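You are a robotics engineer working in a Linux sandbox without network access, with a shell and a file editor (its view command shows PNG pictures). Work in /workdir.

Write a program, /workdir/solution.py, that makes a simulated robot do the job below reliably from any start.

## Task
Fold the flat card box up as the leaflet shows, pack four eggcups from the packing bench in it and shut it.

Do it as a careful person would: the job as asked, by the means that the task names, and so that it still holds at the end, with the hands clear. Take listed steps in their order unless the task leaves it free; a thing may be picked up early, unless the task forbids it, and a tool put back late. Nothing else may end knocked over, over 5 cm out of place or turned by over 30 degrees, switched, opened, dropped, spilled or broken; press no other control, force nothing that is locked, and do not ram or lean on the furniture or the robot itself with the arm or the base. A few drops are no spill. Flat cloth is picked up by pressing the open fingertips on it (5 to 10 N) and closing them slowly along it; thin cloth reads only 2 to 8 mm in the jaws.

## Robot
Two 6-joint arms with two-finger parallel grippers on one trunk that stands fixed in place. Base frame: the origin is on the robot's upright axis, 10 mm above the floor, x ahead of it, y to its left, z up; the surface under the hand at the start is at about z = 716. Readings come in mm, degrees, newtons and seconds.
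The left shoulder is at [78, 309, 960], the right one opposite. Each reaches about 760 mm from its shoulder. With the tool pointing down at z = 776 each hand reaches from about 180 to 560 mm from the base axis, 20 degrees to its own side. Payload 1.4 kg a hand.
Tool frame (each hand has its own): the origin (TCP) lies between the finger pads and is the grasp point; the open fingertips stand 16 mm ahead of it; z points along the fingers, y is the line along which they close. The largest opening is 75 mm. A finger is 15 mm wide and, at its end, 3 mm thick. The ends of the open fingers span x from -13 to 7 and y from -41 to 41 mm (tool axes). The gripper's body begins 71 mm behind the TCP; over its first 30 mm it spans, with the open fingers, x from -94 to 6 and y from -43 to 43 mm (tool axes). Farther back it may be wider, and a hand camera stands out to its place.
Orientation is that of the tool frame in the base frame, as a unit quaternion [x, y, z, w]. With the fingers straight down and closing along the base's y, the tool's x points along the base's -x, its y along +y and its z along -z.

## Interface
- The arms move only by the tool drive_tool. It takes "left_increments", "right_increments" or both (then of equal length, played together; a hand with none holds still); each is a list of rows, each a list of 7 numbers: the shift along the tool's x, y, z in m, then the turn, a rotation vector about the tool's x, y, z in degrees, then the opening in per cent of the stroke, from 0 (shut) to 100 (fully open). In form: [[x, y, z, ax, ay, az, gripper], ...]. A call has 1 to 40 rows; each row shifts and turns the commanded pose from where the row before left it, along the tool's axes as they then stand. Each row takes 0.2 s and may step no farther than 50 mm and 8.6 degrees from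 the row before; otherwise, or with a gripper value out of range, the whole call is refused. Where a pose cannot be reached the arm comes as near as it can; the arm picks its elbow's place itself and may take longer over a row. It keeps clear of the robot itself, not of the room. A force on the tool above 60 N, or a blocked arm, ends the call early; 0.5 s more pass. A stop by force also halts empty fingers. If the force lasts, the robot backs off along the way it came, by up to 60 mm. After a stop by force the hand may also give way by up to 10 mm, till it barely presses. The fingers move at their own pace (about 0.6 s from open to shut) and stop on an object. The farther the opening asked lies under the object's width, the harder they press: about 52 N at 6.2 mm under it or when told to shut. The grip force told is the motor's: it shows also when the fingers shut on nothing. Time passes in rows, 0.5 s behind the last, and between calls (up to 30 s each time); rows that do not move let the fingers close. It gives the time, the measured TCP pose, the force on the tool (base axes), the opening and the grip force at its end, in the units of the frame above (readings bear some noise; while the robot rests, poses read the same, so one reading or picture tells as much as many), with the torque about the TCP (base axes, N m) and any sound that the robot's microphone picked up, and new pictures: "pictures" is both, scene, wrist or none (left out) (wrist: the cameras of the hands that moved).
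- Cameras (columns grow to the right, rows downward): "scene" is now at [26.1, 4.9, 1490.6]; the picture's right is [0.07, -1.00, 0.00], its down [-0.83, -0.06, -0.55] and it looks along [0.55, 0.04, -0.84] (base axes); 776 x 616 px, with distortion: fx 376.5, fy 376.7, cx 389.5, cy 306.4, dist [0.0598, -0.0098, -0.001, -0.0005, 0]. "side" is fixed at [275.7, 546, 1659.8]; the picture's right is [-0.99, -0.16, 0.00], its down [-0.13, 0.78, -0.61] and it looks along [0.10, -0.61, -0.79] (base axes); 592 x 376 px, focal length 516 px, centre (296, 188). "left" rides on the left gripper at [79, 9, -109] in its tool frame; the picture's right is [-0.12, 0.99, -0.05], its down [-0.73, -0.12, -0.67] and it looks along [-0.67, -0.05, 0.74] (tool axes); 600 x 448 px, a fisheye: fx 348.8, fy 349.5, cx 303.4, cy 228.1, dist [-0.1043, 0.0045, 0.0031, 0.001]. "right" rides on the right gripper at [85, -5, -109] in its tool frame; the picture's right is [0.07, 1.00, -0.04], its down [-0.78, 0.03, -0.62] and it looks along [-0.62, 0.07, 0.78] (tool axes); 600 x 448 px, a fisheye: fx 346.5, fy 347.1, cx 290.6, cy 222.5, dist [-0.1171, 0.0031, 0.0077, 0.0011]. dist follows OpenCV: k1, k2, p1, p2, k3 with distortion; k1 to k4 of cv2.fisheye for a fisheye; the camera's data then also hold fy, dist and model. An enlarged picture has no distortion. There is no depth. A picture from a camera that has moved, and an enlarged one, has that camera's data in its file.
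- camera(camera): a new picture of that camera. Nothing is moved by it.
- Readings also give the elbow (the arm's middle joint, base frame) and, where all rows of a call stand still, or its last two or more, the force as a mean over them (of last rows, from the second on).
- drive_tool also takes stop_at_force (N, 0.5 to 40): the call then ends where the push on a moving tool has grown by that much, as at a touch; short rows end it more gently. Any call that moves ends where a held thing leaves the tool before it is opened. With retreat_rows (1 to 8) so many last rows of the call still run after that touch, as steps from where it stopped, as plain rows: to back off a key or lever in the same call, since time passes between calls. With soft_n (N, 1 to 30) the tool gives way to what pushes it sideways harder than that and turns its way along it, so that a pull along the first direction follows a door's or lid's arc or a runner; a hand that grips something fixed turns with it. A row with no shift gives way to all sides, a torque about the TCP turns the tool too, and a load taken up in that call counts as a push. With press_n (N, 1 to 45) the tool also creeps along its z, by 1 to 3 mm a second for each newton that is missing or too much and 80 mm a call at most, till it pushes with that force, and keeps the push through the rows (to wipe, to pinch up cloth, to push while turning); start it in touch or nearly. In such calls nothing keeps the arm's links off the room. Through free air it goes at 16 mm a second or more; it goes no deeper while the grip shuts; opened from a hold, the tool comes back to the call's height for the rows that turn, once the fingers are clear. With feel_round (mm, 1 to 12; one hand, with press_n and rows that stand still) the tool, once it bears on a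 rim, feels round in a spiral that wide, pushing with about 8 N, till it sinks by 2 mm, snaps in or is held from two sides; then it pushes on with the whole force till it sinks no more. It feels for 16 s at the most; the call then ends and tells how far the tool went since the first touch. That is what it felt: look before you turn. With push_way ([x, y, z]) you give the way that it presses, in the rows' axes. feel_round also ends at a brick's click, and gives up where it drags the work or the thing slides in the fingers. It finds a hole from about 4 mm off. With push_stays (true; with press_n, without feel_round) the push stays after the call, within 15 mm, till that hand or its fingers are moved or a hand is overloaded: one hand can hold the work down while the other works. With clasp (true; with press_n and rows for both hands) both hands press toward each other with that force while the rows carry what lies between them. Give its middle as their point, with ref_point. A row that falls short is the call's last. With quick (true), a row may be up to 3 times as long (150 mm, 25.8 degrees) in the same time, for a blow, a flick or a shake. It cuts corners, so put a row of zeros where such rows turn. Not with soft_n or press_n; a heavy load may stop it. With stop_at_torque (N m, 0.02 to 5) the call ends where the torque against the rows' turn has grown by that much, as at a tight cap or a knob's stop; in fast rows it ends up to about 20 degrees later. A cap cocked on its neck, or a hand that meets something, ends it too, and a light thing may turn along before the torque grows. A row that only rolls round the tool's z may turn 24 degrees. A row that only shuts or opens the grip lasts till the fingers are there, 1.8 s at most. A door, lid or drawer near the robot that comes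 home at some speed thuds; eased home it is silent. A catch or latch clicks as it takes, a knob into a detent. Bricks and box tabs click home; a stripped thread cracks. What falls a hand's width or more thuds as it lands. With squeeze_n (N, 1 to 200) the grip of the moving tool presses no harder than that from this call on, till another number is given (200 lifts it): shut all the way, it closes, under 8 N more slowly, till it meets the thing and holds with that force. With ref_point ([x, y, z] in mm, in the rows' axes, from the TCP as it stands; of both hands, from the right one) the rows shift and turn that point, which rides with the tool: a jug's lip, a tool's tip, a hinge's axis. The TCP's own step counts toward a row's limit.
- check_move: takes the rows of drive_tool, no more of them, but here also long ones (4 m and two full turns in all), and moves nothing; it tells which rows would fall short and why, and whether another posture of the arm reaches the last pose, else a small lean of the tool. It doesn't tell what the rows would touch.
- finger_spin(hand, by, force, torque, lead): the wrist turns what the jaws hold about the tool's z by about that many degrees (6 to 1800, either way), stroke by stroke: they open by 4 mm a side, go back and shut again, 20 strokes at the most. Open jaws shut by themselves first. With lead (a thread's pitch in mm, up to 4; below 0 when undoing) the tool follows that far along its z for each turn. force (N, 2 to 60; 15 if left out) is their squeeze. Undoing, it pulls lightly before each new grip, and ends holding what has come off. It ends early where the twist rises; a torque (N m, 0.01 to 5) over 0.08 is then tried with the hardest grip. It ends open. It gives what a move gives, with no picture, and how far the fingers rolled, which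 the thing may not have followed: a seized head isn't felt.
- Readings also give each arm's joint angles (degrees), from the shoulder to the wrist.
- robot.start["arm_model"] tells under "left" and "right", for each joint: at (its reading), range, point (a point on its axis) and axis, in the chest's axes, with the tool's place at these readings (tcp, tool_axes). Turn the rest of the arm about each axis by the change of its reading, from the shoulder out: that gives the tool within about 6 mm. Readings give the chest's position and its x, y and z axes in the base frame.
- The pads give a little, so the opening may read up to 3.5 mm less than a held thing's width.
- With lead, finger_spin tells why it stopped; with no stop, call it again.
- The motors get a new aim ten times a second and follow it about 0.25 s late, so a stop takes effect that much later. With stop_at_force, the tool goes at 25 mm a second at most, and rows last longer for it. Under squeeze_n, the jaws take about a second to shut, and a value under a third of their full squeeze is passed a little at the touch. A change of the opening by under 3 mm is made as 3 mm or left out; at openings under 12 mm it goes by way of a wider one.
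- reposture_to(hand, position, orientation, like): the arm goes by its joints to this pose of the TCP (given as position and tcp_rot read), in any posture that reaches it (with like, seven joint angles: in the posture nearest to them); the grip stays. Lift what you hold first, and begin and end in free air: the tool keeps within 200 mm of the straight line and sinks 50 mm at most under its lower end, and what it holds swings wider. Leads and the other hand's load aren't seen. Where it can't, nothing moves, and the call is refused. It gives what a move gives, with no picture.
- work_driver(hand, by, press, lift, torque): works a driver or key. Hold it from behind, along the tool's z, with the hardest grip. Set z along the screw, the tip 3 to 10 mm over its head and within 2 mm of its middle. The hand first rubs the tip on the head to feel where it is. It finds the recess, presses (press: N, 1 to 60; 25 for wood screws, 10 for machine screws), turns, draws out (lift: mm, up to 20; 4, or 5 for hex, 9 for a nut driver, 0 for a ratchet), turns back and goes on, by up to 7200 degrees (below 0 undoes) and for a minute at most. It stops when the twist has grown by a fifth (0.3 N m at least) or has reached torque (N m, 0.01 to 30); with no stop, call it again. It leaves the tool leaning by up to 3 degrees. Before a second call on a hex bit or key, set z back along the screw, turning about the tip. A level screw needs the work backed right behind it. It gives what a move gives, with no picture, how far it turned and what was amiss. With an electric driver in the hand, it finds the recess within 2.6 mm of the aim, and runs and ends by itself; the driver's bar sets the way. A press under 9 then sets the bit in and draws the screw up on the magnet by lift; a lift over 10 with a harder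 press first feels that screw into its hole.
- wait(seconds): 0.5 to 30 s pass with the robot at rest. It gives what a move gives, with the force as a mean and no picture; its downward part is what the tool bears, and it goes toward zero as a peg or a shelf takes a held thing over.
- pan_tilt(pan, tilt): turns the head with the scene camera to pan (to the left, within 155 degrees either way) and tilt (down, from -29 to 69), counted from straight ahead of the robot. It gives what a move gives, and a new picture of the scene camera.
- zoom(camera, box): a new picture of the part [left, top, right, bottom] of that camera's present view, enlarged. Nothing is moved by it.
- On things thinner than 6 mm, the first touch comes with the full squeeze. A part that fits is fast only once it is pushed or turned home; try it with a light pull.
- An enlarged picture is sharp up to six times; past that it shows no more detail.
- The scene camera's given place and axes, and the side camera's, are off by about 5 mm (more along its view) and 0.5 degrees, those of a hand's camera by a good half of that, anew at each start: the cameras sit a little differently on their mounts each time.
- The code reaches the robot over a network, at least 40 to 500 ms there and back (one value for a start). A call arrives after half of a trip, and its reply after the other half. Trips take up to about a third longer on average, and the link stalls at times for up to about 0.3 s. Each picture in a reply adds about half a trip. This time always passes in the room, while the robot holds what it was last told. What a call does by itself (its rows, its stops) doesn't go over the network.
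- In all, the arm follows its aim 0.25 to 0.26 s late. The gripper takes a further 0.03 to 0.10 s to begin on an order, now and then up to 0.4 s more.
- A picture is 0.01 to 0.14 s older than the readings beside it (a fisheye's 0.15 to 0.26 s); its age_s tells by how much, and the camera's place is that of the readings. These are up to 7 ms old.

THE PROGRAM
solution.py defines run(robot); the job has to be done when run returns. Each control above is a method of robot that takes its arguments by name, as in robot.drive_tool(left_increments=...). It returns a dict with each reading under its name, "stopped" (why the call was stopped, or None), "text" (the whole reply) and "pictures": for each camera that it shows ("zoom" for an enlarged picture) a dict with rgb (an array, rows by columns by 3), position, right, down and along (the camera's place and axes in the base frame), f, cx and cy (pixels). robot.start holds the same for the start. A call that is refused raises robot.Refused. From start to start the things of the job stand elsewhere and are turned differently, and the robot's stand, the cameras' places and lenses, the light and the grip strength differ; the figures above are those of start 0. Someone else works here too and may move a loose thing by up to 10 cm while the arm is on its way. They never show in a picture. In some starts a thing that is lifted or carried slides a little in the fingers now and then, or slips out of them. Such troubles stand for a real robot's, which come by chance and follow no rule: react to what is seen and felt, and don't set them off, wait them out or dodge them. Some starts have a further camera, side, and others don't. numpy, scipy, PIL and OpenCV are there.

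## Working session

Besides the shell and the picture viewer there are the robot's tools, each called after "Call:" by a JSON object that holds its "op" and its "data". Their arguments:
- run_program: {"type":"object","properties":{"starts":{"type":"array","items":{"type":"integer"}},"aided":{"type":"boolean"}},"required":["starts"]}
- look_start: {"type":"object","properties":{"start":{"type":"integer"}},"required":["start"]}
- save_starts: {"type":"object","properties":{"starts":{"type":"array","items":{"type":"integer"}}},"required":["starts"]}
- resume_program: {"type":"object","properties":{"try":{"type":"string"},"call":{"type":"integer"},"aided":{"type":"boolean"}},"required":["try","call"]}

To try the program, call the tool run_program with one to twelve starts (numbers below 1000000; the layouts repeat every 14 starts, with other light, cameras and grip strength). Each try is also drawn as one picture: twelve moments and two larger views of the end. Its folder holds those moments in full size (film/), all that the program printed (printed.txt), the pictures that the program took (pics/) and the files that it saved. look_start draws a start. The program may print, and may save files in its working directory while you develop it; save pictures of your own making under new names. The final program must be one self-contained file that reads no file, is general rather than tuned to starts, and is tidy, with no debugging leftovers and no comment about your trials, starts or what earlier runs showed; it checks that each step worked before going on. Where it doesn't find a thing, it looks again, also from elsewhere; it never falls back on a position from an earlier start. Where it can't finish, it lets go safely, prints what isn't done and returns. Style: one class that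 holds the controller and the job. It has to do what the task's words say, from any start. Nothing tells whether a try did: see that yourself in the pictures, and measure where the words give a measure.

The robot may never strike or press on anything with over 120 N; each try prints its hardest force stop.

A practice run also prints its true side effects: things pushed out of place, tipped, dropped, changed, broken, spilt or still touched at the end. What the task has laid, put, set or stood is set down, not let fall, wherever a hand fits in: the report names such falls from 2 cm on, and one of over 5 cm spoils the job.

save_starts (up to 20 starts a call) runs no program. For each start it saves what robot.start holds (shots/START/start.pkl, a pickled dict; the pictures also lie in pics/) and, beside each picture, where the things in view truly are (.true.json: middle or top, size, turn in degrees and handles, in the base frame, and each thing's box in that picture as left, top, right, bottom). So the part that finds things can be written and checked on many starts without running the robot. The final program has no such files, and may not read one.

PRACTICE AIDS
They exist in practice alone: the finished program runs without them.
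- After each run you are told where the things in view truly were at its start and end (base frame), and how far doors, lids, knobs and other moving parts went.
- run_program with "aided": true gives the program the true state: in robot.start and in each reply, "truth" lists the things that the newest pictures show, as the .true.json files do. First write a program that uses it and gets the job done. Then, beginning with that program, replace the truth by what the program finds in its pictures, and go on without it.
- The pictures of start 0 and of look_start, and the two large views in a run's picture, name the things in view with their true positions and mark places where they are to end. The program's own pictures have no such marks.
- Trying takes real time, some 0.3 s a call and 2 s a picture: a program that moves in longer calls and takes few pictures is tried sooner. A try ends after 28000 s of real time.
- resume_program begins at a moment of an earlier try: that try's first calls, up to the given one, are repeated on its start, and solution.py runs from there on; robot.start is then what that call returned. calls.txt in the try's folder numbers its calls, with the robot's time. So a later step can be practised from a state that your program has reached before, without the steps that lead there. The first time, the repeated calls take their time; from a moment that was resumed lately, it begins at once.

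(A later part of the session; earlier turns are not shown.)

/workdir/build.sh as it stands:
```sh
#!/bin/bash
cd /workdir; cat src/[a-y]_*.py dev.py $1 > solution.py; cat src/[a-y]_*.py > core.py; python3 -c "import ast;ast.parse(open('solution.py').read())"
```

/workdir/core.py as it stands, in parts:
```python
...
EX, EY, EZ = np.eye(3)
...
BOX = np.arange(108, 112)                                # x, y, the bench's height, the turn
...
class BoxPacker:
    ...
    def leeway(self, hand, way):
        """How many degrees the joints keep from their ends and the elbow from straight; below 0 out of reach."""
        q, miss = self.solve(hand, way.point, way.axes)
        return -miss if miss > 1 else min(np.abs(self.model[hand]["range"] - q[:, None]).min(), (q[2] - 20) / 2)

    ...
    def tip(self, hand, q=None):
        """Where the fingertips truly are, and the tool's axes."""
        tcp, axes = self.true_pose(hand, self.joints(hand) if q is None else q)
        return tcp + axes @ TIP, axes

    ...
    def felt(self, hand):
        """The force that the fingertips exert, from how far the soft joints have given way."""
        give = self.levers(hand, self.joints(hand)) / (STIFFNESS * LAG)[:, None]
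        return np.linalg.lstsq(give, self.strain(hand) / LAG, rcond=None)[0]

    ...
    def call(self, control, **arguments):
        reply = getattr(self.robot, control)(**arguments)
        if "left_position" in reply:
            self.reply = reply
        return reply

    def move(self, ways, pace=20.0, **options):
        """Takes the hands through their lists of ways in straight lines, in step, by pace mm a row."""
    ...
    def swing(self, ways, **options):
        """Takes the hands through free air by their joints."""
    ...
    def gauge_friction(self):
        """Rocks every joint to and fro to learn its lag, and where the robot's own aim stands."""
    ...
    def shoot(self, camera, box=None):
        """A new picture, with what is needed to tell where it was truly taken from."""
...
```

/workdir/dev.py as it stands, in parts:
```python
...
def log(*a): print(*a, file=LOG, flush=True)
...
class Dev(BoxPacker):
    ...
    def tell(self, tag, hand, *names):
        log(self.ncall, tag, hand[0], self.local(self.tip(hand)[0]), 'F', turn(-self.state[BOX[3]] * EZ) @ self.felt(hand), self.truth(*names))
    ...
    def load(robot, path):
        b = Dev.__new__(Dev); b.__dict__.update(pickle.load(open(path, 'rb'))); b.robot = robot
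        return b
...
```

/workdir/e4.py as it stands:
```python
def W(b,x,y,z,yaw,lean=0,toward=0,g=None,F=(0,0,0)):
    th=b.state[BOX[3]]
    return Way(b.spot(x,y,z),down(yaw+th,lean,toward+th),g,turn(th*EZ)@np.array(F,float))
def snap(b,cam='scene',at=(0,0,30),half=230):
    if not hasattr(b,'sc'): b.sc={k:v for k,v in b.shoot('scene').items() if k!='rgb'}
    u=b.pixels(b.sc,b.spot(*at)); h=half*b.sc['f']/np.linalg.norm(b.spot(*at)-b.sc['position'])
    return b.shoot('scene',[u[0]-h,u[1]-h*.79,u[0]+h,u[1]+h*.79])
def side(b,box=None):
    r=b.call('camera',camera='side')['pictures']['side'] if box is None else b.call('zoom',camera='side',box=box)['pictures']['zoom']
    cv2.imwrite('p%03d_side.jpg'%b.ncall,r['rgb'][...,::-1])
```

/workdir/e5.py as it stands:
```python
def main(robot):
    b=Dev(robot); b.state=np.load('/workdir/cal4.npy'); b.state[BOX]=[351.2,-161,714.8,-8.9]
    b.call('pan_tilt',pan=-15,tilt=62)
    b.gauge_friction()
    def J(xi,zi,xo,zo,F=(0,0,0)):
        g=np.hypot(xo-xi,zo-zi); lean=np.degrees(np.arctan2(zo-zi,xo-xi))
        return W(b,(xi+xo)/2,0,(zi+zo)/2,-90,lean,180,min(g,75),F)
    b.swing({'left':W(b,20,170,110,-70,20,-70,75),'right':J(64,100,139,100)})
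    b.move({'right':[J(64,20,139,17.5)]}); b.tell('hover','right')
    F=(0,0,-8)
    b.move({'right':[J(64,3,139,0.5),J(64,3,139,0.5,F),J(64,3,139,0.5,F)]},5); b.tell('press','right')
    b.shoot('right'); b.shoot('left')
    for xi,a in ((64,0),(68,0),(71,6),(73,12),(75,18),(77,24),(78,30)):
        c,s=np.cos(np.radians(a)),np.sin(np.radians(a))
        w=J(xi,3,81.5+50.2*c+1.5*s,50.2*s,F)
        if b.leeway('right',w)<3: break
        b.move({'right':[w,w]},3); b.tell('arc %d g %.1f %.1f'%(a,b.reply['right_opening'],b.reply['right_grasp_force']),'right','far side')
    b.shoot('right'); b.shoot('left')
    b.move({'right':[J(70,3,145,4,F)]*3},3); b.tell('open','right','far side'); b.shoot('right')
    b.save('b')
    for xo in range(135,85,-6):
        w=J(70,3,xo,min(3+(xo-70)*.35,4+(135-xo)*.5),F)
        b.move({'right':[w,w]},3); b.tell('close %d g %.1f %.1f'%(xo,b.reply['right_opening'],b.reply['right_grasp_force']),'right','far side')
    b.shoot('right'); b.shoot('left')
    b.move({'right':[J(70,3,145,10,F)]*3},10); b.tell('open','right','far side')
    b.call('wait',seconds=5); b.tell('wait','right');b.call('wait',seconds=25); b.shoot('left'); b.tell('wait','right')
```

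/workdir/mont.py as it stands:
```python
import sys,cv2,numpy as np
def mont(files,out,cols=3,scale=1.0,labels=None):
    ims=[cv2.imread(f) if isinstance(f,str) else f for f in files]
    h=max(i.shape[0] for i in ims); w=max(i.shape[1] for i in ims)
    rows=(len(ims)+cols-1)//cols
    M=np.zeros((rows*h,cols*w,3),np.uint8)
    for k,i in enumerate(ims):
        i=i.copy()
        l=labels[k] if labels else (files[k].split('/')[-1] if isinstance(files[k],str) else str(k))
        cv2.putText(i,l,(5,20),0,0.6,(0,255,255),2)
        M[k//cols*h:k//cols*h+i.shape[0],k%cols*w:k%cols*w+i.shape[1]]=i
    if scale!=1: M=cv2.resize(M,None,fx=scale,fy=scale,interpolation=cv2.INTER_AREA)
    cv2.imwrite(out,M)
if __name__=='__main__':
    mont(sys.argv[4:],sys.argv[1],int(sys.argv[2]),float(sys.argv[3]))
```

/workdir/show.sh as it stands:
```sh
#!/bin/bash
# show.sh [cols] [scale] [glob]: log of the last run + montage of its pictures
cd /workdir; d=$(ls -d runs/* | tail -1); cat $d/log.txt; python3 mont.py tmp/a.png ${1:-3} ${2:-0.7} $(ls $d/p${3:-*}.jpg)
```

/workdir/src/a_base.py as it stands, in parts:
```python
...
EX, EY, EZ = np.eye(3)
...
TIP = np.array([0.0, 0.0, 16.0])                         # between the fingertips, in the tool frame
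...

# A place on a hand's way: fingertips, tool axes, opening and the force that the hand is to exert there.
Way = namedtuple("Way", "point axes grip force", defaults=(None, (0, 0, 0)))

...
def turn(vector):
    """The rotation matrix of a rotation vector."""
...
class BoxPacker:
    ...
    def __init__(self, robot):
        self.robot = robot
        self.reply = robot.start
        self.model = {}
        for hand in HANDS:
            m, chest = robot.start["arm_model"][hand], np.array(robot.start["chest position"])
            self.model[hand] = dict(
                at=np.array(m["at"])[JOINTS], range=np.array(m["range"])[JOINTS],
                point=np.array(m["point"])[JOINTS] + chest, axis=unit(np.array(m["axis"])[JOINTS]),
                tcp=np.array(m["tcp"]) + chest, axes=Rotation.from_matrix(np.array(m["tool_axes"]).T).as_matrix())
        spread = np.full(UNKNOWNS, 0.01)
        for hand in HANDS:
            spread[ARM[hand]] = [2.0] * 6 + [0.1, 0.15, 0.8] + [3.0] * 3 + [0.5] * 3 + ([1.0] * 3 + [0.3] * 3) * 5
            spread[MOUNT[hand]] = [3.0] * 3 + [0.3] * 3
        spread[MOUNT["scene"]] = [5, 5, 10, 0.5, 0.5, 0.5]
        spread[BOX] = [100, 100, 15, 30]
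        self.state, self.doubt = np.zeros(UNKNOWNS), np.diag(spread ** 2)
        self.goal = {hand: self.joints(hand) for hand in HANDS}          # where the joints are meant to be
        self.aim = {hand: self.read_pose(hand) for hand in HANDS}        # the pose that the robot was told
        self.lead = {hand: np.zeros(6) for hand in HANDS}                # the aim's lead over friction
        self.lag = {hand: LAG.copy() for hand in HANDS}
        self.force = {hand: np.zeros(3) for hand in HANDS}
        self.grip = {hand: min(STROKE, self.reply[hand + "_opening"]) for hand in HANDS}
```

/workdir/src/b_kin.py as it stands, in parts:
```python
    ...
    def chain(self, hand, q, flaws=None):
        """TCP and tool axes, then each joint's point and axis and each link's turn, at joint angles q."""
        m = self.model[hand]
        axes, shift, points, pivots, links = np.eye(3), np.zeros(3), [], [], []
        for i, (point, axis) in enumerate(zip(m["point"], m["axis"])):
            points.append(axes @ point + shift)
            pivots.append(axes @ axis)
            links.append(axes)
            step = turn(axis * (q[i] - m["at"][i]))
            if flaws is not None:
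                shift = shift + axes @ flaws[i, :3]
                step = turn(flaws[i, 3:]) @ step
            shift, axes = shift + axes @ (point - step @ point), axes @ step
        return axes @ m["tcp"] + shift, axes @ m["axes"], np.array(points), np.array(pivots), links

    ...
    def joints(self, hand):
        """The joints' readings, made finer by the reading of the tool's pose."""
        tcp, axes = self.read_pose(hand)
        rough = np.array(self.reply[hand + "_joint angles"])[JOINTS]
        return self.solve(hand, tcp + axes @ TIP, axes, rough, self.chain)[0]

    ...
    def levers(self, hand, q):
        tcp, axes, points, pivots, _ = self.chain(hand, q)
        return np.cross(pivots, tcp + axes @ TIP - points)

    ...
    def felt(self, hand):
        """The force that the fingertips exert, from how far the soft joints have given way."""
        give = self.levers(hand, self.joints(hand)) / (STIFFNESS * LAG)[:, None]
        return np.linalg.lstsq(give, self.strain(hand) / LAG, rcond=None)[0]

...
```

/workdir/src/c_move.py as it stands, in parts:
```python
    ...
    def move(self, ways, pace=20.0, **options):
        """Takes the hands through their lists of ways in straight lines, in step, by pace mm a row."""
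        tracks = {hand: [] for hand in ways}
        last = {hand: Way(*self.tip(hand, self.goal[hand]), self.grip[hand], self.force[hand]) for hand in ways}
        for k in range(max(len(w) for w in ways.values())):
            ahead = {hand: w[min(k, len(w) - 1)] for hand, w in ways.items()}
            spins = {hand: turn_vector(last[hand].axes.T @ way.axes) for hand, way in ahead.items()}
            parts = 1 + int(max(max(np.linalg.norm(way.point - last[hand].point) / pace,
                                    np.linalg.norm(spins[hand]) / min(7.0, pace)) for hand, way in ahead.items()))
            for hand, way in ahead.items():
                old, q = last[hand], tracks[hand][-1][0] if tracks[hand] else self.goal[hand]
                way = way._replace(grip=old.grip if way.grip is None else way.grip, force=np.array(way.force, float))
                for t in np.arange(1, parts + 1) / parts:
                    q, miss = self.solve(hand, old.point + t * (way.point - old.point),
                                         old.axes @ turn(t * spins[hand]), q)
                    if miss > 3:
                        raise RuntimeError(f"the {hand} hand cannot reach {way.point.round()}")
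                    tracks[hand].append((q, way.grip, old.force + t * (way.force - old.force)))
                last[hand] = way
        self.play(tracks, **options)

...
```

```bash
cd /workdir; ./show.sh 4 0.7
```

```text
5 hover r [99.5  1.2 19.5] F [ 0.5  0.2 -2.4] T[351 -161 718 -9 t0] 
6 press r [99.4 -0.8  2.3] F [  0.4   0.5 -10.5] T[351 -161 718 -9 t0] 
9 arc 0 g 67.9 0.0 r [96.7  0.3  2.8] F [  0.6   0.3 -10.5] T[352 -161 718 -9 t0] FS=0
10 arc 0 g 63.8 0.1 r [96.1 -0.3  2.4] F [  0.4  -0.1 -10.1] T[353 -161 718 -9 t0] FS=0
11 arc 6 g 60.6 0.0 r [96.4 -1.2  3.1] F [ 0.3 -0.2 -4.1] T[354 -162 718 -9 t0] FS=-0
12 arc 12 g 57.3 0.1 r [97.7 -1.1  5.8] F [ 0.6 -0.1 -5. ] T[354 -161 718 -9 t0] FS=-0
13 arc 18 g 57.3 0.0 r [98.3 -1.1  8.8] F [ 0.8 -0.1 -4.5] T[354 -161 718 -9 t0] FS=-0
14 arc 24 g 54.0 0.1 r [100.   -0.8  11. ] F [ 0.7 -0.3 -4.3] T[353 -161 718 -9 t0] FS=-0
15 arc 30 g 54.0 0.0 r [101.1  -0.8  13.6] F [ 1.2 -0.2 -4. ] T[353 -161 718 -9 t0] FS=-0
18 open r [94.  -0.1  3.8] F [ 1.3 -0.3 -8.6] T[359 -161 718 -9 t0] FS=-0
== checkpoint b call 19 t 25.3 T[359 -161 718 -9 t0] 
20 close 135 g 64.4 0.1 r [97.5  0.5  2.9] F [ 0.5 -0.1 -7.2] T[358 -161 718 -9 t0] FS=-0
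21 close 129 g 59.3 0.0 r [98.8 -0.8  3.8] F [-0.2 -0.4 -2.7] T[357 -161 718 -9 t0] FS=-0
22 close 123 g 53.2 0.2 r [99.4 -0.5  5. ] F [-0.1 -0.2 -3.4] T[355 -161 718 -9 t0] FS=-0
23 close 117 g 48.1 0.2 r [100.7  -0.3   6.5] F [-0.1  0.2 -3.7] T[354 -161 718 -9 t0] FS=-0
24 close 111 g 42.9 0.1 r [101.4   0.1   7.9] F [-0.4  0.  -3.9] T[352 -161 718 -9 t0] FS=-0
25 close 105 g 36.8 0.0 r [101.7   0.5   7.4] F [-0.8  0.1 -4.2] T[350 -161 718 -9 t0] FS=-0
26 close 99 g 30.7 0.1 r [101.2   1.6   6.6] F [-1.1  0.4 -5.5] T[348 -161 718 -8 t0] FS=-0
27 close 93 g 24.6 0.0 r [101.4   1.8   5.5] F [-1.5  0.4 -5.9] T[345 -160 718 -8 t0] FS=-0
28 close 87 g 17.6 0.0 r [100.2   2.4   4.8] F [-1.9  0.3 -6.2] T[341 -159 718 -8 t0] FS=-0
31 open r [91.1 -0.3  7.8] F [ 1.7 -0.1 -9.5] T[356 -164 718 -7 t0] FS=-0
32 wait r [91.3 -0.3  7.7] F [ 1.7 -0.2 -9.2] T[357 -164 718 -7 t0] 
34 wait r [91.5 -0.2  7.7] F [ 1.7 -0.1 -9.3] T[357 -163 718 -7 t0] 
```

View /workdir/tmp/a.png

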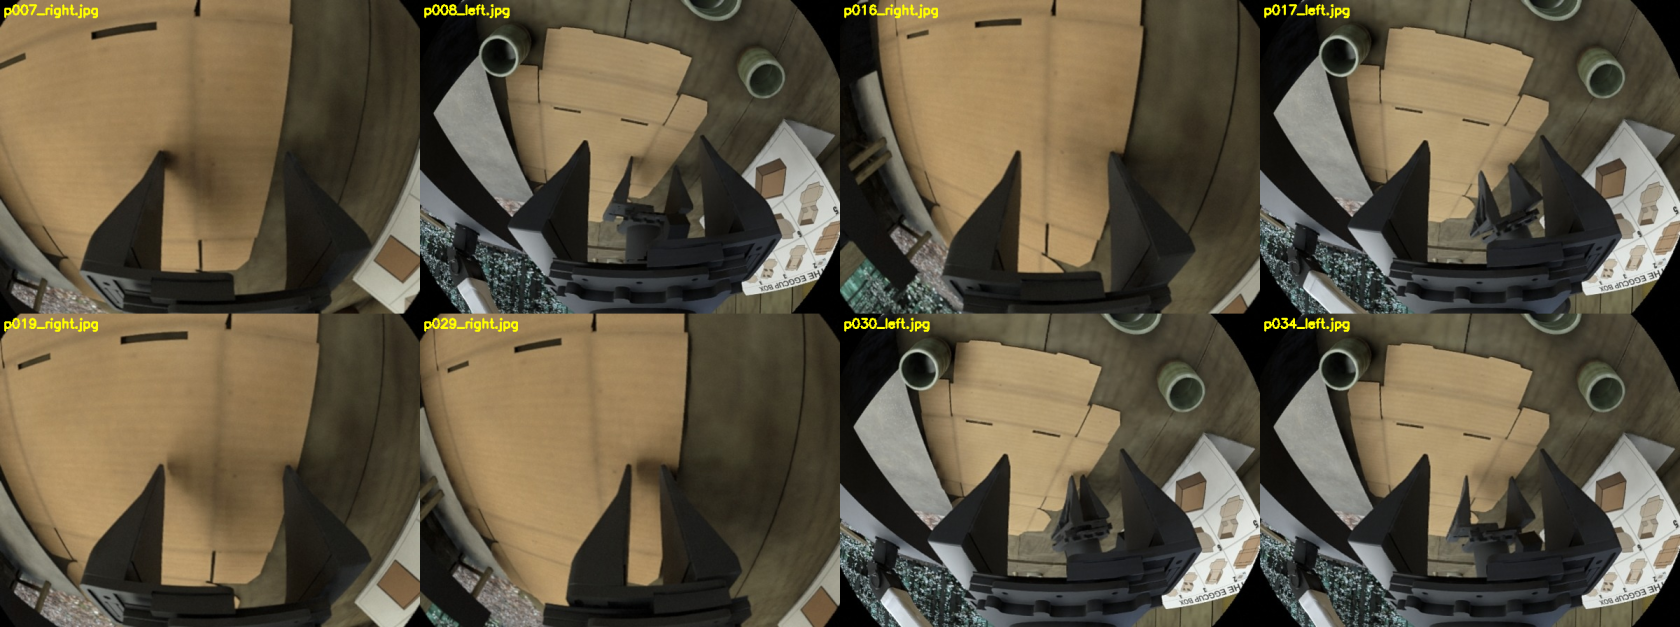

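```bash
cd /workdir; python3 - <<'E'
import re
def sub(f,a,b,n=1):
    s=open(f).read(); assert a in s,(f,a); open(f,'w').write(s.replace(a,b))
sub('src/a_base.py','''# A place on a hand's way: fingertips, tool axes, opening and the force that the hand is to exert there.
Way = namedtuple("Way", "point axes grip force", defaults=(None, (0, 0, 0)))''','''# A place on a hand's way: fingertips, tool axes, opening, and the force and torque to be exerted there.
FREE = np.zeros(6)
Way = namedtuple("Way", "point axes grip force", defaults=(None, FREE))''')
sub('src/a_base.py','self.force = {hand: np.zeros(3) for','self.force = {hand: FREE for')
sub('src/b_kin.py','return np.cross(pivots, tcp + axes @ TIP - points)','return np.hstack([np.cross(pivots, tcp + axes @ TIP - points), pivots])')
sub('src/b_kin.py','self.levers(hand, self.joints(hand)) /','self.levers(hand, self.joints(hand))[:, :3] /')
sub('src/c_move.py','np.zeros(3)','FREE')
sub('src/c_move.py',', force=np.array(way.force, float))',')')
sub('e4.py','g=None,F=(0,0,0)):','g=None,F=(0,0,0),at=(0,0,0)):')
sub('e4.py','turn(th*EZ)@np.array(F,float))','np.r_[turn(th*EZ)@np.array(F,float),turn(th*EZ)@np.cross(at,F)])')
sub('e5.py','lean,180,min(g,75),F)','lean,0,min(g,75),F,np.array([xi-xo,0,zi-zo])/2*k)')
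sub('e5.py','F=(0,0,0)):','F=(0,0,0),k=1):')
sub('e5.py','J(64,3,139,0.5,F),J(64,3,139,0.5,F)','J(64,3,139,0,F,.5),J(64,3,139,0,F,.5)')
sub('e5.py','50.2*s,F)','50.2*s,F,.5 if a==0 else 1)')
sub('e5.py','(78,30))','(78,30),(79,36),(80,42))')
E
cat > ed.py <<'E'
def sub(f,a,b):
    s=open(f).read(); assert a in s,(f,a); open(f,'w').write(s.replace(a,b))
E
./build.sh "e4.py e5.py"
```

```text
(no output)
```

Call:
{"op": "run_program", "data": {"starts": [4], "aided": true}}

```text
start 4: the program ran to its end; ended at 75 s after 36 calls; force stops 0; side effects: cup box is still touched; picture: runs/011_start4/film.png
truly, at the start (base frame, mm): flat card box middle [351.0, -161.0, 718.0], turned 171.0 degrees; eggcup middle [532.0, 34.0, 735.0], turned -174.0 degrees; flat card box inside top [351.0, -163.0, 720.0], turned 171.0 degrees; eggcup middle [316.0, 134.0, 735.0], turned 69.0 degrees; eggcup middle [448.0, 103.0, 735.0], turned 138.0 degrees; eggcup middle [262.0, 31.0, 735.0], turned -32.0 degrees; flat card box right side middle [245.0, -144.0, 718.0], turned to -0.0 degrees (shut 90.0, open 0.0); flat card box inner wall middle [377.0, 7.0, 718.0], turned to -0.0 degrees (shut 90.0, open 0.0); flat card box wall top middle [373.0, -22.0, 718.0], turned to -0.0 degrees (shut 90.0, open 0.0); flat card box right back ear middle [228.0, -255.0, 718.0], turned to 0.0 degrees (shut 90.0, open 0.0); flat card box back wall middle [334.0, -272.0, 718.0], turned to -0.0 degrees (shut 90.0, open 0.0); flat card box right front ear middle [263.0, -33.0, 718.0], turned to -0.0 degrees (shut 90.0, open 0.0); flat card box front wall middle [369.0, -50.0, 718.0], turned to -0.0 degrees (shut 90.0, open 0.0); flat card box left side middle [457.0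, -178.0, 718.0], turned to -0.0 degrees (shut 90.0, open 0.0); flat card box left back ear middle [440.0, -288.0, 718.0], turned to 0.0 degrees (shut 90.0, open 0.0); flat card box left front ear middle [474.0, -66.0, 718.0], turned to -0.0 degrees (shut 90.0, open 0.0)
truly, at the end (base frame, mm): flat card box middle [351.0, -158.0, 718.0], turned 170.0 degrees; eggcup middle [532.0, 34.0, 735.0], turned -174.0 degrees; flat card box inside top [350.0, -160.0, 720.0], turned 170.0 degrees; eggcup middle [316.0, 134.0, 735.0], turned 69.0 degrees; eggcup middle [448.0, 103.0, 735.0], turned 138.0 degrees; eggcup middle [262.0, 31.0, 735.0], turned -32.0 degrees; flat card box left side middle [456.0, -177.0, 719.0], turned to 1.1 degrees (shut 90.0, open 0.0); flat card box left back ear middle [436.0, -287.0, 719.0], turned to 0.0 degrees (shut 90.0, open 0.0); flat card box left front ear middle [476.0, -66.0, 719.0], turned to 0.0 degrees (shut 90.0, open 0.0); flat card box inner wall middle [381.0, 9.0, 718.0], turned to -0.0 degrees (shut 90.0, open 0.0); flat card box wall top middle [376.0, -19.0, 718.0], turned to -0.0 degrees (shut 90.0, open 0.0); flat card box front wall middle [371.0, -47.0, 718.0], turned to 0.0 degrees (shut 90.0, open 0.0); flat card box back wall middle [331.0, -268.0, 718.0], turned to 0.0 degrees (shut 90.0, open 0.0); flat card box right front ear middle [265.0, -28.0, 718.0], turned to 0.0 degrees (shut 90.0, open 0.0); flat card box right side middle [245.0, -139.0, 718.0], turned to -0.0 degrees (shut 90.0, open 0.0); flat card box left lid wing middle [407.0, -394.0, 718.0], turned to 0.0 degrees (shut 90.0, open 0.0)
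truly, parts that move: flat card box right side turns from 90 (shut) to 0 (open) degrees: -0 at the start, -0 to -0 on the way, -0 at the end; flat card box inner wall turns from 90 (shut) to 0 (open) degrees: -0 at the start, -0 to -0 on the way, -0 at the end; flat card box wall top turns from 90 (shut) to 0 (open) degrees: -0 at the start, -0 to -0 on the way, -0 at the end; flat card box right back ear turns from 90 (shut) to 0 (open) degrees: 0 at the start, 0 to 0 on the way, 0 at the end; flat card box back wall turns from 90 (shut) to 0 (open) degrees: -0 at the start, -0 to -0 on the way, 0 at the end; flat card box right front ear turns from 90 (shut) to 0 (open) degrees: -0 at the start, -0 to -0 on the way, 0 at the end; flat card box front wall turns from 90 (shut) to 0 (open) degrees: -0 at the start, -0 to -0 on the way, 0 at the end; flat card box left side turns from 90 (shut) to 0 (open) degrees: -0 at the start, -0 to 1.1 on the way, 1.1 at the end
```

```bash
cd /workdir; ./show.sh 4 0.7
```

```text
5 hover r [100.4   1.4  20.1] F [-0.  -0.1  1.2] T[351 -161 718 -9 t0] 
6 press r [99.9 -1.6  0.6] F [ 0.7  0.1 -5.9] T[351 -161 718 -9 t0] 
9 arc 0 g 67.7 0.2 r [100.5   0.2   0.7] F [-0.1  0.3 -6.8] T[351 -161 718 -9 t0] FS=0
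10 arc 0 g 64.2 2.2 r [100.3  -1.    0.2] F [ 0.1 -0.3 -4.6] T[352 -161 718 -9 t0] FS=-0
11 arc 6 g 60.2 0.1 r [100.4   0.    2.9] F [ 0.9  0.  -9.1] T[350 -161 718 -9 t0] FS=1
12 arc 12 g 60.1 0.1 r [99.9 -0.2  5.8] F [  1.   -0.  -10.6] T[350 -161 718 -9 t0] FS=1
13 arc 18 g 55.9 0.1 r [98.6 -0.5  7.9] F [  1.8   0.4 -10.5] T[351 -161 718 -9 t0] FS=1
14 arc 24 g 52.6 0.1 r [97.3 -0.5 10. ] F [  2.5   0.6 -10.8] T[352 -161 718 -9 t0] FS=1
15 arc 30 g 52.6 0.0 r [96.  -0.4 13. ] F [  2.4   0.4 -10.2] T[352 -161 718 -9 t0] FS=1
16 arc 36 g 52.5 0.0 r [95.  -0.4 15.2] F [  3.4   0.5 -10.3] T[352 -161 718 -9 t0] FS=1
17 arc 42 g 49.0 0.1 r [93.7 -0.2 16.7] F [  3.5   0.7 -10.7] T[354 -161 718 -9 t0] FS=1
20 open r [114.8   0.5   3.3] F [ 0.  -0.3 -4.3] T[357 -159 718 -9 t0] FS=1
== checkpoint b call 21 t 28.9 T[357 -159 718 -9 t0] FS=1
22 close 135 g 64.7 0.0 r [111.6   2.1   3.6] F [ 0.2  0.3 -8.1] T[359 -159 718 -10 t0] FS=1
23 close 129 g 58.6 0.0 r [109.5   1.4   5.1] F [  0.1   0.1 -10. ] T[360 -159 718 -10 t0] FS=1
24 close 123 g 53.3 0.1 r [105.7   1.    6.4] F [-0.3 -0.2 -7.8] T[359 -159 718 -10 t0] FS=1
25 close 117 g 48.0 0.0 r [102.1  -0.2   7.8] F [-0.3 -0.1 -7.8] T[358 -160 718 -10 t0] FS=1
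26 close 111 g 42.6 0.0 r [97.3 -0.5  9. ] F [-0.5 -0.3 -6.6] T[357 -160 718 -10 t0] FS=1
27 close 105 g 36.4 0.0 r [93.3 -1.2  8.6] F [-0.7 -0.3 -6.1] T[355 -160 718 -10 t0] FS=1
28 close 99 g 30.0 0.1 r [88.8 -1.9  7.4] F [-1.3 -0.6 -5.6] T[354 -160 718 -10 t0] FS=1
29 close 93 g 23.7 0.0 r [86.2 -2.6  6.3] F [-1.1 -0.4 -6.3] T[354 -161 718 -10 t0] FS=1
30 close 87 g 17.3 0.0 r [83.5 -3.3  5.3] F [-1.4 -0.4 -5.6] T[354 -161 718 -10 t0] FS=1
33 open r [110.2  -2.5   5.7] F [ 0.3  0.2 -6.4] T[351 -158 718 -10 t0] FS=1
34 wait r [110.2  -2.5   5.7] F [ 0.3  0.2 -6.4] T[351 -158 718 -10 t0] FS=1
36 wait r [110.2  -2.5   5.7] F [ 0.3  0.2 -6.4] T[351 -158 718 -10 t0] FS=1
```

View /workdir/tmp/a.png

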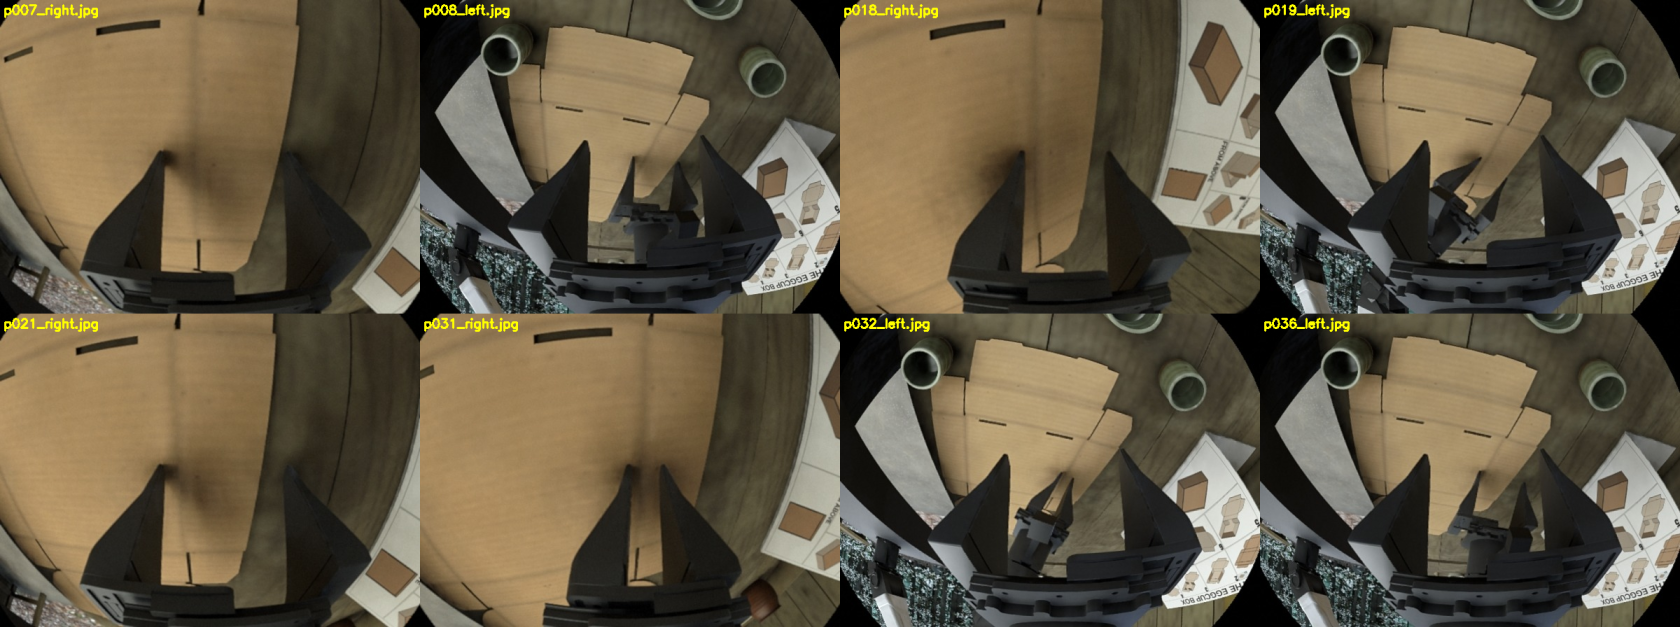

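```bash
cd /workdir; cat >> e4.py <<'E'
def truebox(b):
    T=b.T; M={'near side':(-81.5,0),'far side':(81.5,0),'front':(0,86.5),'back':(0,-86.5)}
    ks=[k for k in M if k in b.fresh]
    A=np.array([M[k] for k in ks]+[(0,0)]);B=np.array([T[k]['pivot'][:2] for k in ks]+[T['']['centre'][:2]])
    a=A-A.mean(0);c=B-B.mean(0); th=np.degrees(np.arctan2(np.sum(a[:,0]*c[:,1]-a[:,1]*c[:,0]),np.sum(a*c))) if len(ks)>1 else T['']['yaw']%360-180
    return np.r_[B.mean(0)-turn(th*EZ)[:2,:2]@A.mean(0),th]
def sync(b): b.state[BOX[[0,1,3]]]=truebox(b)
E
cat > e5.py <<'E'
def main(robot):
    b=Dev(robot); b.state=np.load('/workdir/cal4.npy'); b.state[BOX]=[351.2,-161,714.0,-8.9]
    b.call('pan_tilt',pan=-15,tilt=62)
    b.gauge_friction()
    def J(xi,zi,xo,zo,F=(0,0,0),k=1):
        g=np.hypot(xo-xi,zo-zi); lean=np.degrees(np.arctan2(zo-zi,xo-xi))
        return W(b,(xi+xo)/2,0,(zi+zo)/2,-90,lean,0,min(g,75),F,np.array([xi-xo,0,zi-zo])/2*k)
    b.swing({'left':W(b,20,170,110,-70,20,-70,75),'right':J(64,100,139,100)}); b.shoot('right')
    A=lambda: b.T['far side']['now']
    def flatten(y=0):
        p,R=b.tip('right',b.goal['right']); b.move({'right':[Way(p,R,75)]*3+[Way(p+30*EZ,R,75)]},squeeze_n=200); r=A(); sync(b)
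        b.move({'right':[W(b,85,y,40,-90),W(b,85,y,3,-90),W(b,85,y,3,-90,F=(0,0,-12)),W(b,85,y,3,-90,F=(0,0,-12)),W(b,85,y,25,-90)]},8); sync(b); log('   rest',r,'flat',A())
    for N,sq,k in ((12,6,.7),(25,6,.7),(25,12,.7),(25,12,1),(35,20,.8)):
        F=(0,0,-N)
        b.move({'right':[J(68,20,143,17),J(68,3,143,0),J(68,3,143,0,(0,0,-6),.3),J(68,3,143,0,F,k*.7),J(68,3,143,0,F,k*.7)]},6)
        b.move({'right':[J(68,3,131.7,0,F,k*.7)._replace(grip=0)]*8},2,squeeze_n=sq); b.tell('N%d sq%d k%.1f g %.1f %.1f'%(N,sq,k,b.reply['right_opening'],b.reply['right_grasp_force']),'right','far side')
        o=[]
        for a in (3,6,9,12,15):
            c,s=np.cos(np.radians(a)),np.sin(np.radians(a))
            b.move({'right':[J(68,3,81.5+50.2*c,50.2*s,F,k)._replace(grip=0)]},1); o.append((A(),b.reply['right_opening'],b.reply['right_grasp_force']))
            if o[-1][1]<30: break
        log('  ',o); flatten()
    L=lambda z,**k: W(b,10,110,z,-70,28,-70,**k)
    b.move({'right':[W(b,85,-45,40,-90)]})
    b.move({'left':[L(20),L(3),L(3,F=(0,0,-8)),L(3,F=(0,0,-25))]},8); sync(b)
    for lean,N in ((-5,4),(-5,8),(8,4),(8,8),(18,4),(18,8)):
        g=0 if lean<0 else 75
        def R(x,z,F=(0,0,0)):
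            d=turn(-lean*-EY)@[g/2,0,0]
            return W(b,x-d[0]+(g==0)*3,-45,z-d[2]+3*np.sin(np.radians(abs(lean))),-90,lean,180,g,F,d)
        if b.leeway('right',R(140,10))<3: log('unreach',lean); continue
        b.move({'right':[R(140,20),R(140,20),R(140,0),R(140,0,(0,0,-3)),R(132,0,(-1,0,-2)),R(132,0,(-N/2,0,-2)),R(132,0,(-N,0,-1))]},4); b.tell('lean %d N %d'%(lean,N),'right','far side')
        o=[]
        for a in (3,6,9,12,15,18,21):
            c,s=np.cos(np.radians(a)),np.sin(np.radians(a))
            b.move({'right':[R(81.5+50.2*c,50.2*s,(-N*c,0,-N*s))]},1); o.append((A(),*b.felt('right').round(1)[[0,2]].tolist()))
            if abs(o[-1][1])<1 or A()>12: break
        log('  ',o); flatten(-45)
E
./build.sh "e4.py e5.py"
```

```text
(no output)
```

Call:
{"op": "run_program", "data": {"starts": [4], "aided": true}}

```text
start 4: the program ran to its end; ended at 182 s after 91 calls; force stops 0; side effects: cup box is still touched; cup box front is still touched; picture: runs/012_start4/film.png
truly, at the start (base frame, mm): flat card box middle [351.0, -161.0, 718.0], turned 171.0 degrees; eggcup middle [532.0, 34.0, 735.0], turned -174.0 degrees; flat card box inside top [351.0, -163.0, 720.0], turned 171.0 degrees; eggcup middle [316.0, 134.0, 735.0], turned 69.0 degrees; eggcup middle [448.0, 103.0, 735.0], turned 138.0 degrees; eggcup middle [262.0, 31.0, 735.0], turned -32.0 degrees; flat card box right side middle [245.0, -144.0, 718.0], turned to -0.0 degrees (shut 90.0, open 0.0); flat card box inner wall middle [377.0, 7.0, 718.0], turned to -0.0 degrees (shut 90.0, open 0.0); flat card box wall top middle [373.0, -22.0, 718.0], turned to -0.0 degrees (shut 90.0, open 0.0); flat card box right back ear middle [228.0,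 -255.0, 718.0], turned to 0.0 degrees (shut 90.0, open 0.0); flat card box back wall middle [334.0, -272.0, 718.0], turned to -0.0 degrees (shut 90.0, open 0.0); flat card box right front ear middle [263.0, -33.0, 718.0], turned to -0.0 degrees (shut 90.0, open 0.0); flat card box front wall middle [369.0, -50.0, 718.0], turned to -0.0 degrees (shut 90.0, open 0.0); flat card box left side middle [457.0, -178.0, 718.0], turned to -0.0 degrees (shut 90.0, open 0.0); flat card box left back ear middle [440.0, -288.0, 718.0], turned to 0.0 degrees (shut 90.0, open 0.0); flat card box left front ear middle [474.0, -66.0, 718.0], turned to -0.0 degrees (shut 90.0, open 0.0)
truly, at the end (base frame, mm): flat card box middle [304.0, -137.0, 718.0], turned 151.0 degrees; eggcup middle [532.0, 34.0, 735.0], turned -174.0 degrees; flat card box inside top [303.0, -139.0, 720.0], turned 151.0 degrees; eggcup middle [316.0, 134.0, 735.0], turned 69.0 degrees; eggcup middle [448.0, 103.0, 735.0], turned 138.0 degrees; eggcup middle [275.0, 65.0, 735.0], turned -33.0 degrees; flat card box front wall middle [358.0, -39.0, 718.0], turned to -0.0 degrees (shut 90.0, open 0.0); flat card box wall top middle [372.0, -14.0, 718.0], turned to 0.4 degrees (shut 90.0, open 0.0); flat card box inner wall middle [385.0, 11.0, 718.0], turned to -0.0 degrees (shut 90.0, open 0.0); flat card box left side middle [398.0, -189.0, 719.0], turned to 2.6 degrees (shut 90.0, open 0.0); flat card box left front ear middle [452.0, -90.0, 720.0], turned to 1.2 degrees (shut 90.0, open 0.0); flat card box left back ear middle [344.0, -287.0, 720.0], turned to 0.9 degrees (shut 90.0, open 0.0); flat card box right front ear middle [264.0, 13.0, 718.0], turned to 0.0 degrees (shut 90.0, open 0.0); flat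 card box back wall middle [250.0, -236.0, 718.0], turned to -0.1 degrees (shut 90.0, open 0.0); flat card box right side middle [210.0, -86.0, 718.0], turned to 0.0 degrees (shut 90.0, open 0.0); flat card box left lid wing middle [282.0, -379.0, 718.0], turned to 0.0 degrees (shut 90.0, open 0.0)
truly, parts that move: flat card box right side turns from 90 (shut) to 0 (open) degrees: -0 at the start, -0 to -0 on the way, 0 at the end; flat card box inner wall turns from 90 (shut) to 0 (open) degrees: -0 at the start, -0 to -0 on the way, -0 at the end; flat card box wall top turns from 90 (shut) to 0 (open) degrees: -0 at the start, -0 to 0.4 on the way, 0.4 at the end; flat card box right back ear turns from 90 (shut) to 0 (open) degrees: 0 at the start, 0 to 0 on the way, 0 at the end; flat card box back wall turns from 90 (shut) to 0 (open) degrees: -0 at the start, -1.7 to -0 on the way, -0.1 at the end; flat card box right front ear turns from 90 (shut) to 0 (open) degrees: -0 at the start, -0 to 2.9 on the way, 0 at the end; flat card box front wall turns from 90 (shut) to 0 (open) degrees: -0 at the start, -0 to 3 on the way, -0 at the end; flat card box left side turns from 90 (shut) to 0 (open) degrees: -0 at the start, -0 to 15.4 on the way, 2.6 at the end
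```

```bash
cd /workdir; ./show.sh 4 0.7
```

```text
7 N12 sq6 k0.7 g 64.4 6.5 r [101.6   0.1   0.7] F [  0.6   0.4 -11.8] T[353 -161 718 -9 t0] FS=0
   [(3.0, 64.2, 5.2), (5.5, 64.1, 4.8), (8.8, 64.0, 4.1), (0.0, 50.2, 0.1), (0.0, 25.4, 0.1)]
   rest 0.0 flat -0.0
16 N25 sq6 k0.7 g 66.0 5.7 r [98.6 -0.7 -1.7] F [  1.3  -0.2 -22.2] T[353 -160 718 -9 t0] FS=0
   [(3.1, 66.0, 5.9), (5.7, 66.0, 5.2), (8.5, 65.8, 4.7), (0.0, 61.2, 0.1), (0.0, 38.2, 0.1)]
   rest 0.0 flat -0.0
25 N25 sq12 k0.7 g 64.9 8.4 r [99.5 -3.3 -1.7] F [  1.1   0.4 -24.5] T[353 -159 718 -10 t0] FS=1
   [(2.7, 64.7, 8.5), (6.4, 64.7, 7.4), (9.6, 64.4, 14.1), (11.7, 64.2, 13.7), (15.1, 64.0, 12.1)]
   rest 0.0 flat -0.0
34 N25 sq12 k1.0 g 66.7 14.1 r [100.2  -0.9  -0.8] F [  1.6   0.1 -24.7] T[353 -159 718 -10 t0] FS=1
   [(3.0, 66.6, 13.3), (6.0, 66.6, 12.6), (9.1, 66.3, 11.3), (12.1, 66.0, 10.5), (15.0, 65.9, 8.9)]
   rest 0.0 flat -0.0
43 N35 sq20 k0.8 g 65.0 19.0 r [95.9 -2.4 -6.5] F [  1.7  -0.4 -33.2] T[352 -160 718 -10 t0] FS=0
   [(3.6, 64.9, 18.4), (5.9, 64.7, 17.4), (9.0, 64.6, 16.9), (12.5, 64.4, 19.3), (15.4, 64.0, 18.3)]
   rest 0.5 flat 0.1
53 lean -5 N 4 r [131.6 -44.1   0.5] F [-3.5 -0.2 -1.9] T[349 -161 718 -10 t0] FS=0
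   [(0.1, -4.1, -0.1), (1.2, -4.2, 0.2), (2.1, -4.5, 0.6), (3.5, -4.6, 0.9), (5.0, -4.7, 0.9), (5.7, -4.7, 0.9), (6.6, -4.5, 0.7)]
   rest 2.3 flat 0.1
63 lean -5 N 8 r [128.8 -46.4  -0. ] F [-7.3  0.2 -3.7] T[343 -161 718 -12 t0] FS=0
   [(0.0, -7.4, -2.1), (0.0, -7.5, -1.6), (0.1, -7.0, -1.4), (0.1, -6.6, -1.3), (0.1, -6.1, -1.7), (1.1, -5.8, -1.8), (1.8, -5.5, -2.7)]
   rest 2.9 flat 0.1
73 lean 8 N 4 r [ 92.6 -45.7   6.4] F [-4.5  0.8 -4.4] T[315 -147 718 -23 t0] FS=0
   [(0.8, -4.1, -2.1), (2.4, -4.4, -1.9), (3.7, -4.5, -2.0), (4.2, -4.6, -1.8), (5.2, -4.6, -1.6), (5.3, -4.7, -2.0), (6.0, -4.8, -2.1)]
   rest 2.5 flat 0.1
83 lean 8 N 8 r [ 89.3 -47.5   6.4] F [-8.6  1.3 -6.4] T[315 -147 718 -23 t0] FS=0
   [(0.0, -7.3, -4.5), (0.0, -7.2, -3.9), (0.1, -6.9, -3.2), (1.3, -7.0, -3.6), (3.7, -7.0, -4.2), (4.5, -7.1, -4.3), (4.9, -6.8, -2.3)]
Traceback (most recent call last):
  File "solution.py", line 462, in run
    try: main(robot)
         ~~~~^^^^^^^
  File "solution.py", line 518, in main
    log('  ',o); flatten(-45)
                 ~~~~~~~^^^^^
  File "solution.py", line 492, in flatten
    b.move({'right':[W(b,85,y,40,-90),W(b,85,y,3,-90),W(b,85,y,3,-90,F=(0,0,-12)),W(b,85,y,3,-90,F=(0,0,-12)),W(b,85,y,25,-90)]},8); sync(b); log('   rest',r,'flat',A())
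    ~~~~~~^^^^^^^^^^^^^^^^^^^^^^^^^^^^^^^^^^^^^^^^^^^^^^^^^^^^^^^^^^^^^^^^^^^^^^^^^^^^^^^^^^^^^^^^^^^^^^^^^^^^^^^^^^^^^^^^^^^^^^^^^
  File "solution.py", line 334, in move
    raise RuntimeError(f"the {hand} hand cannot reach {way.point.round()}")
RuntimeError: the right hand cannot reach [ 356. -218.  754.]
```

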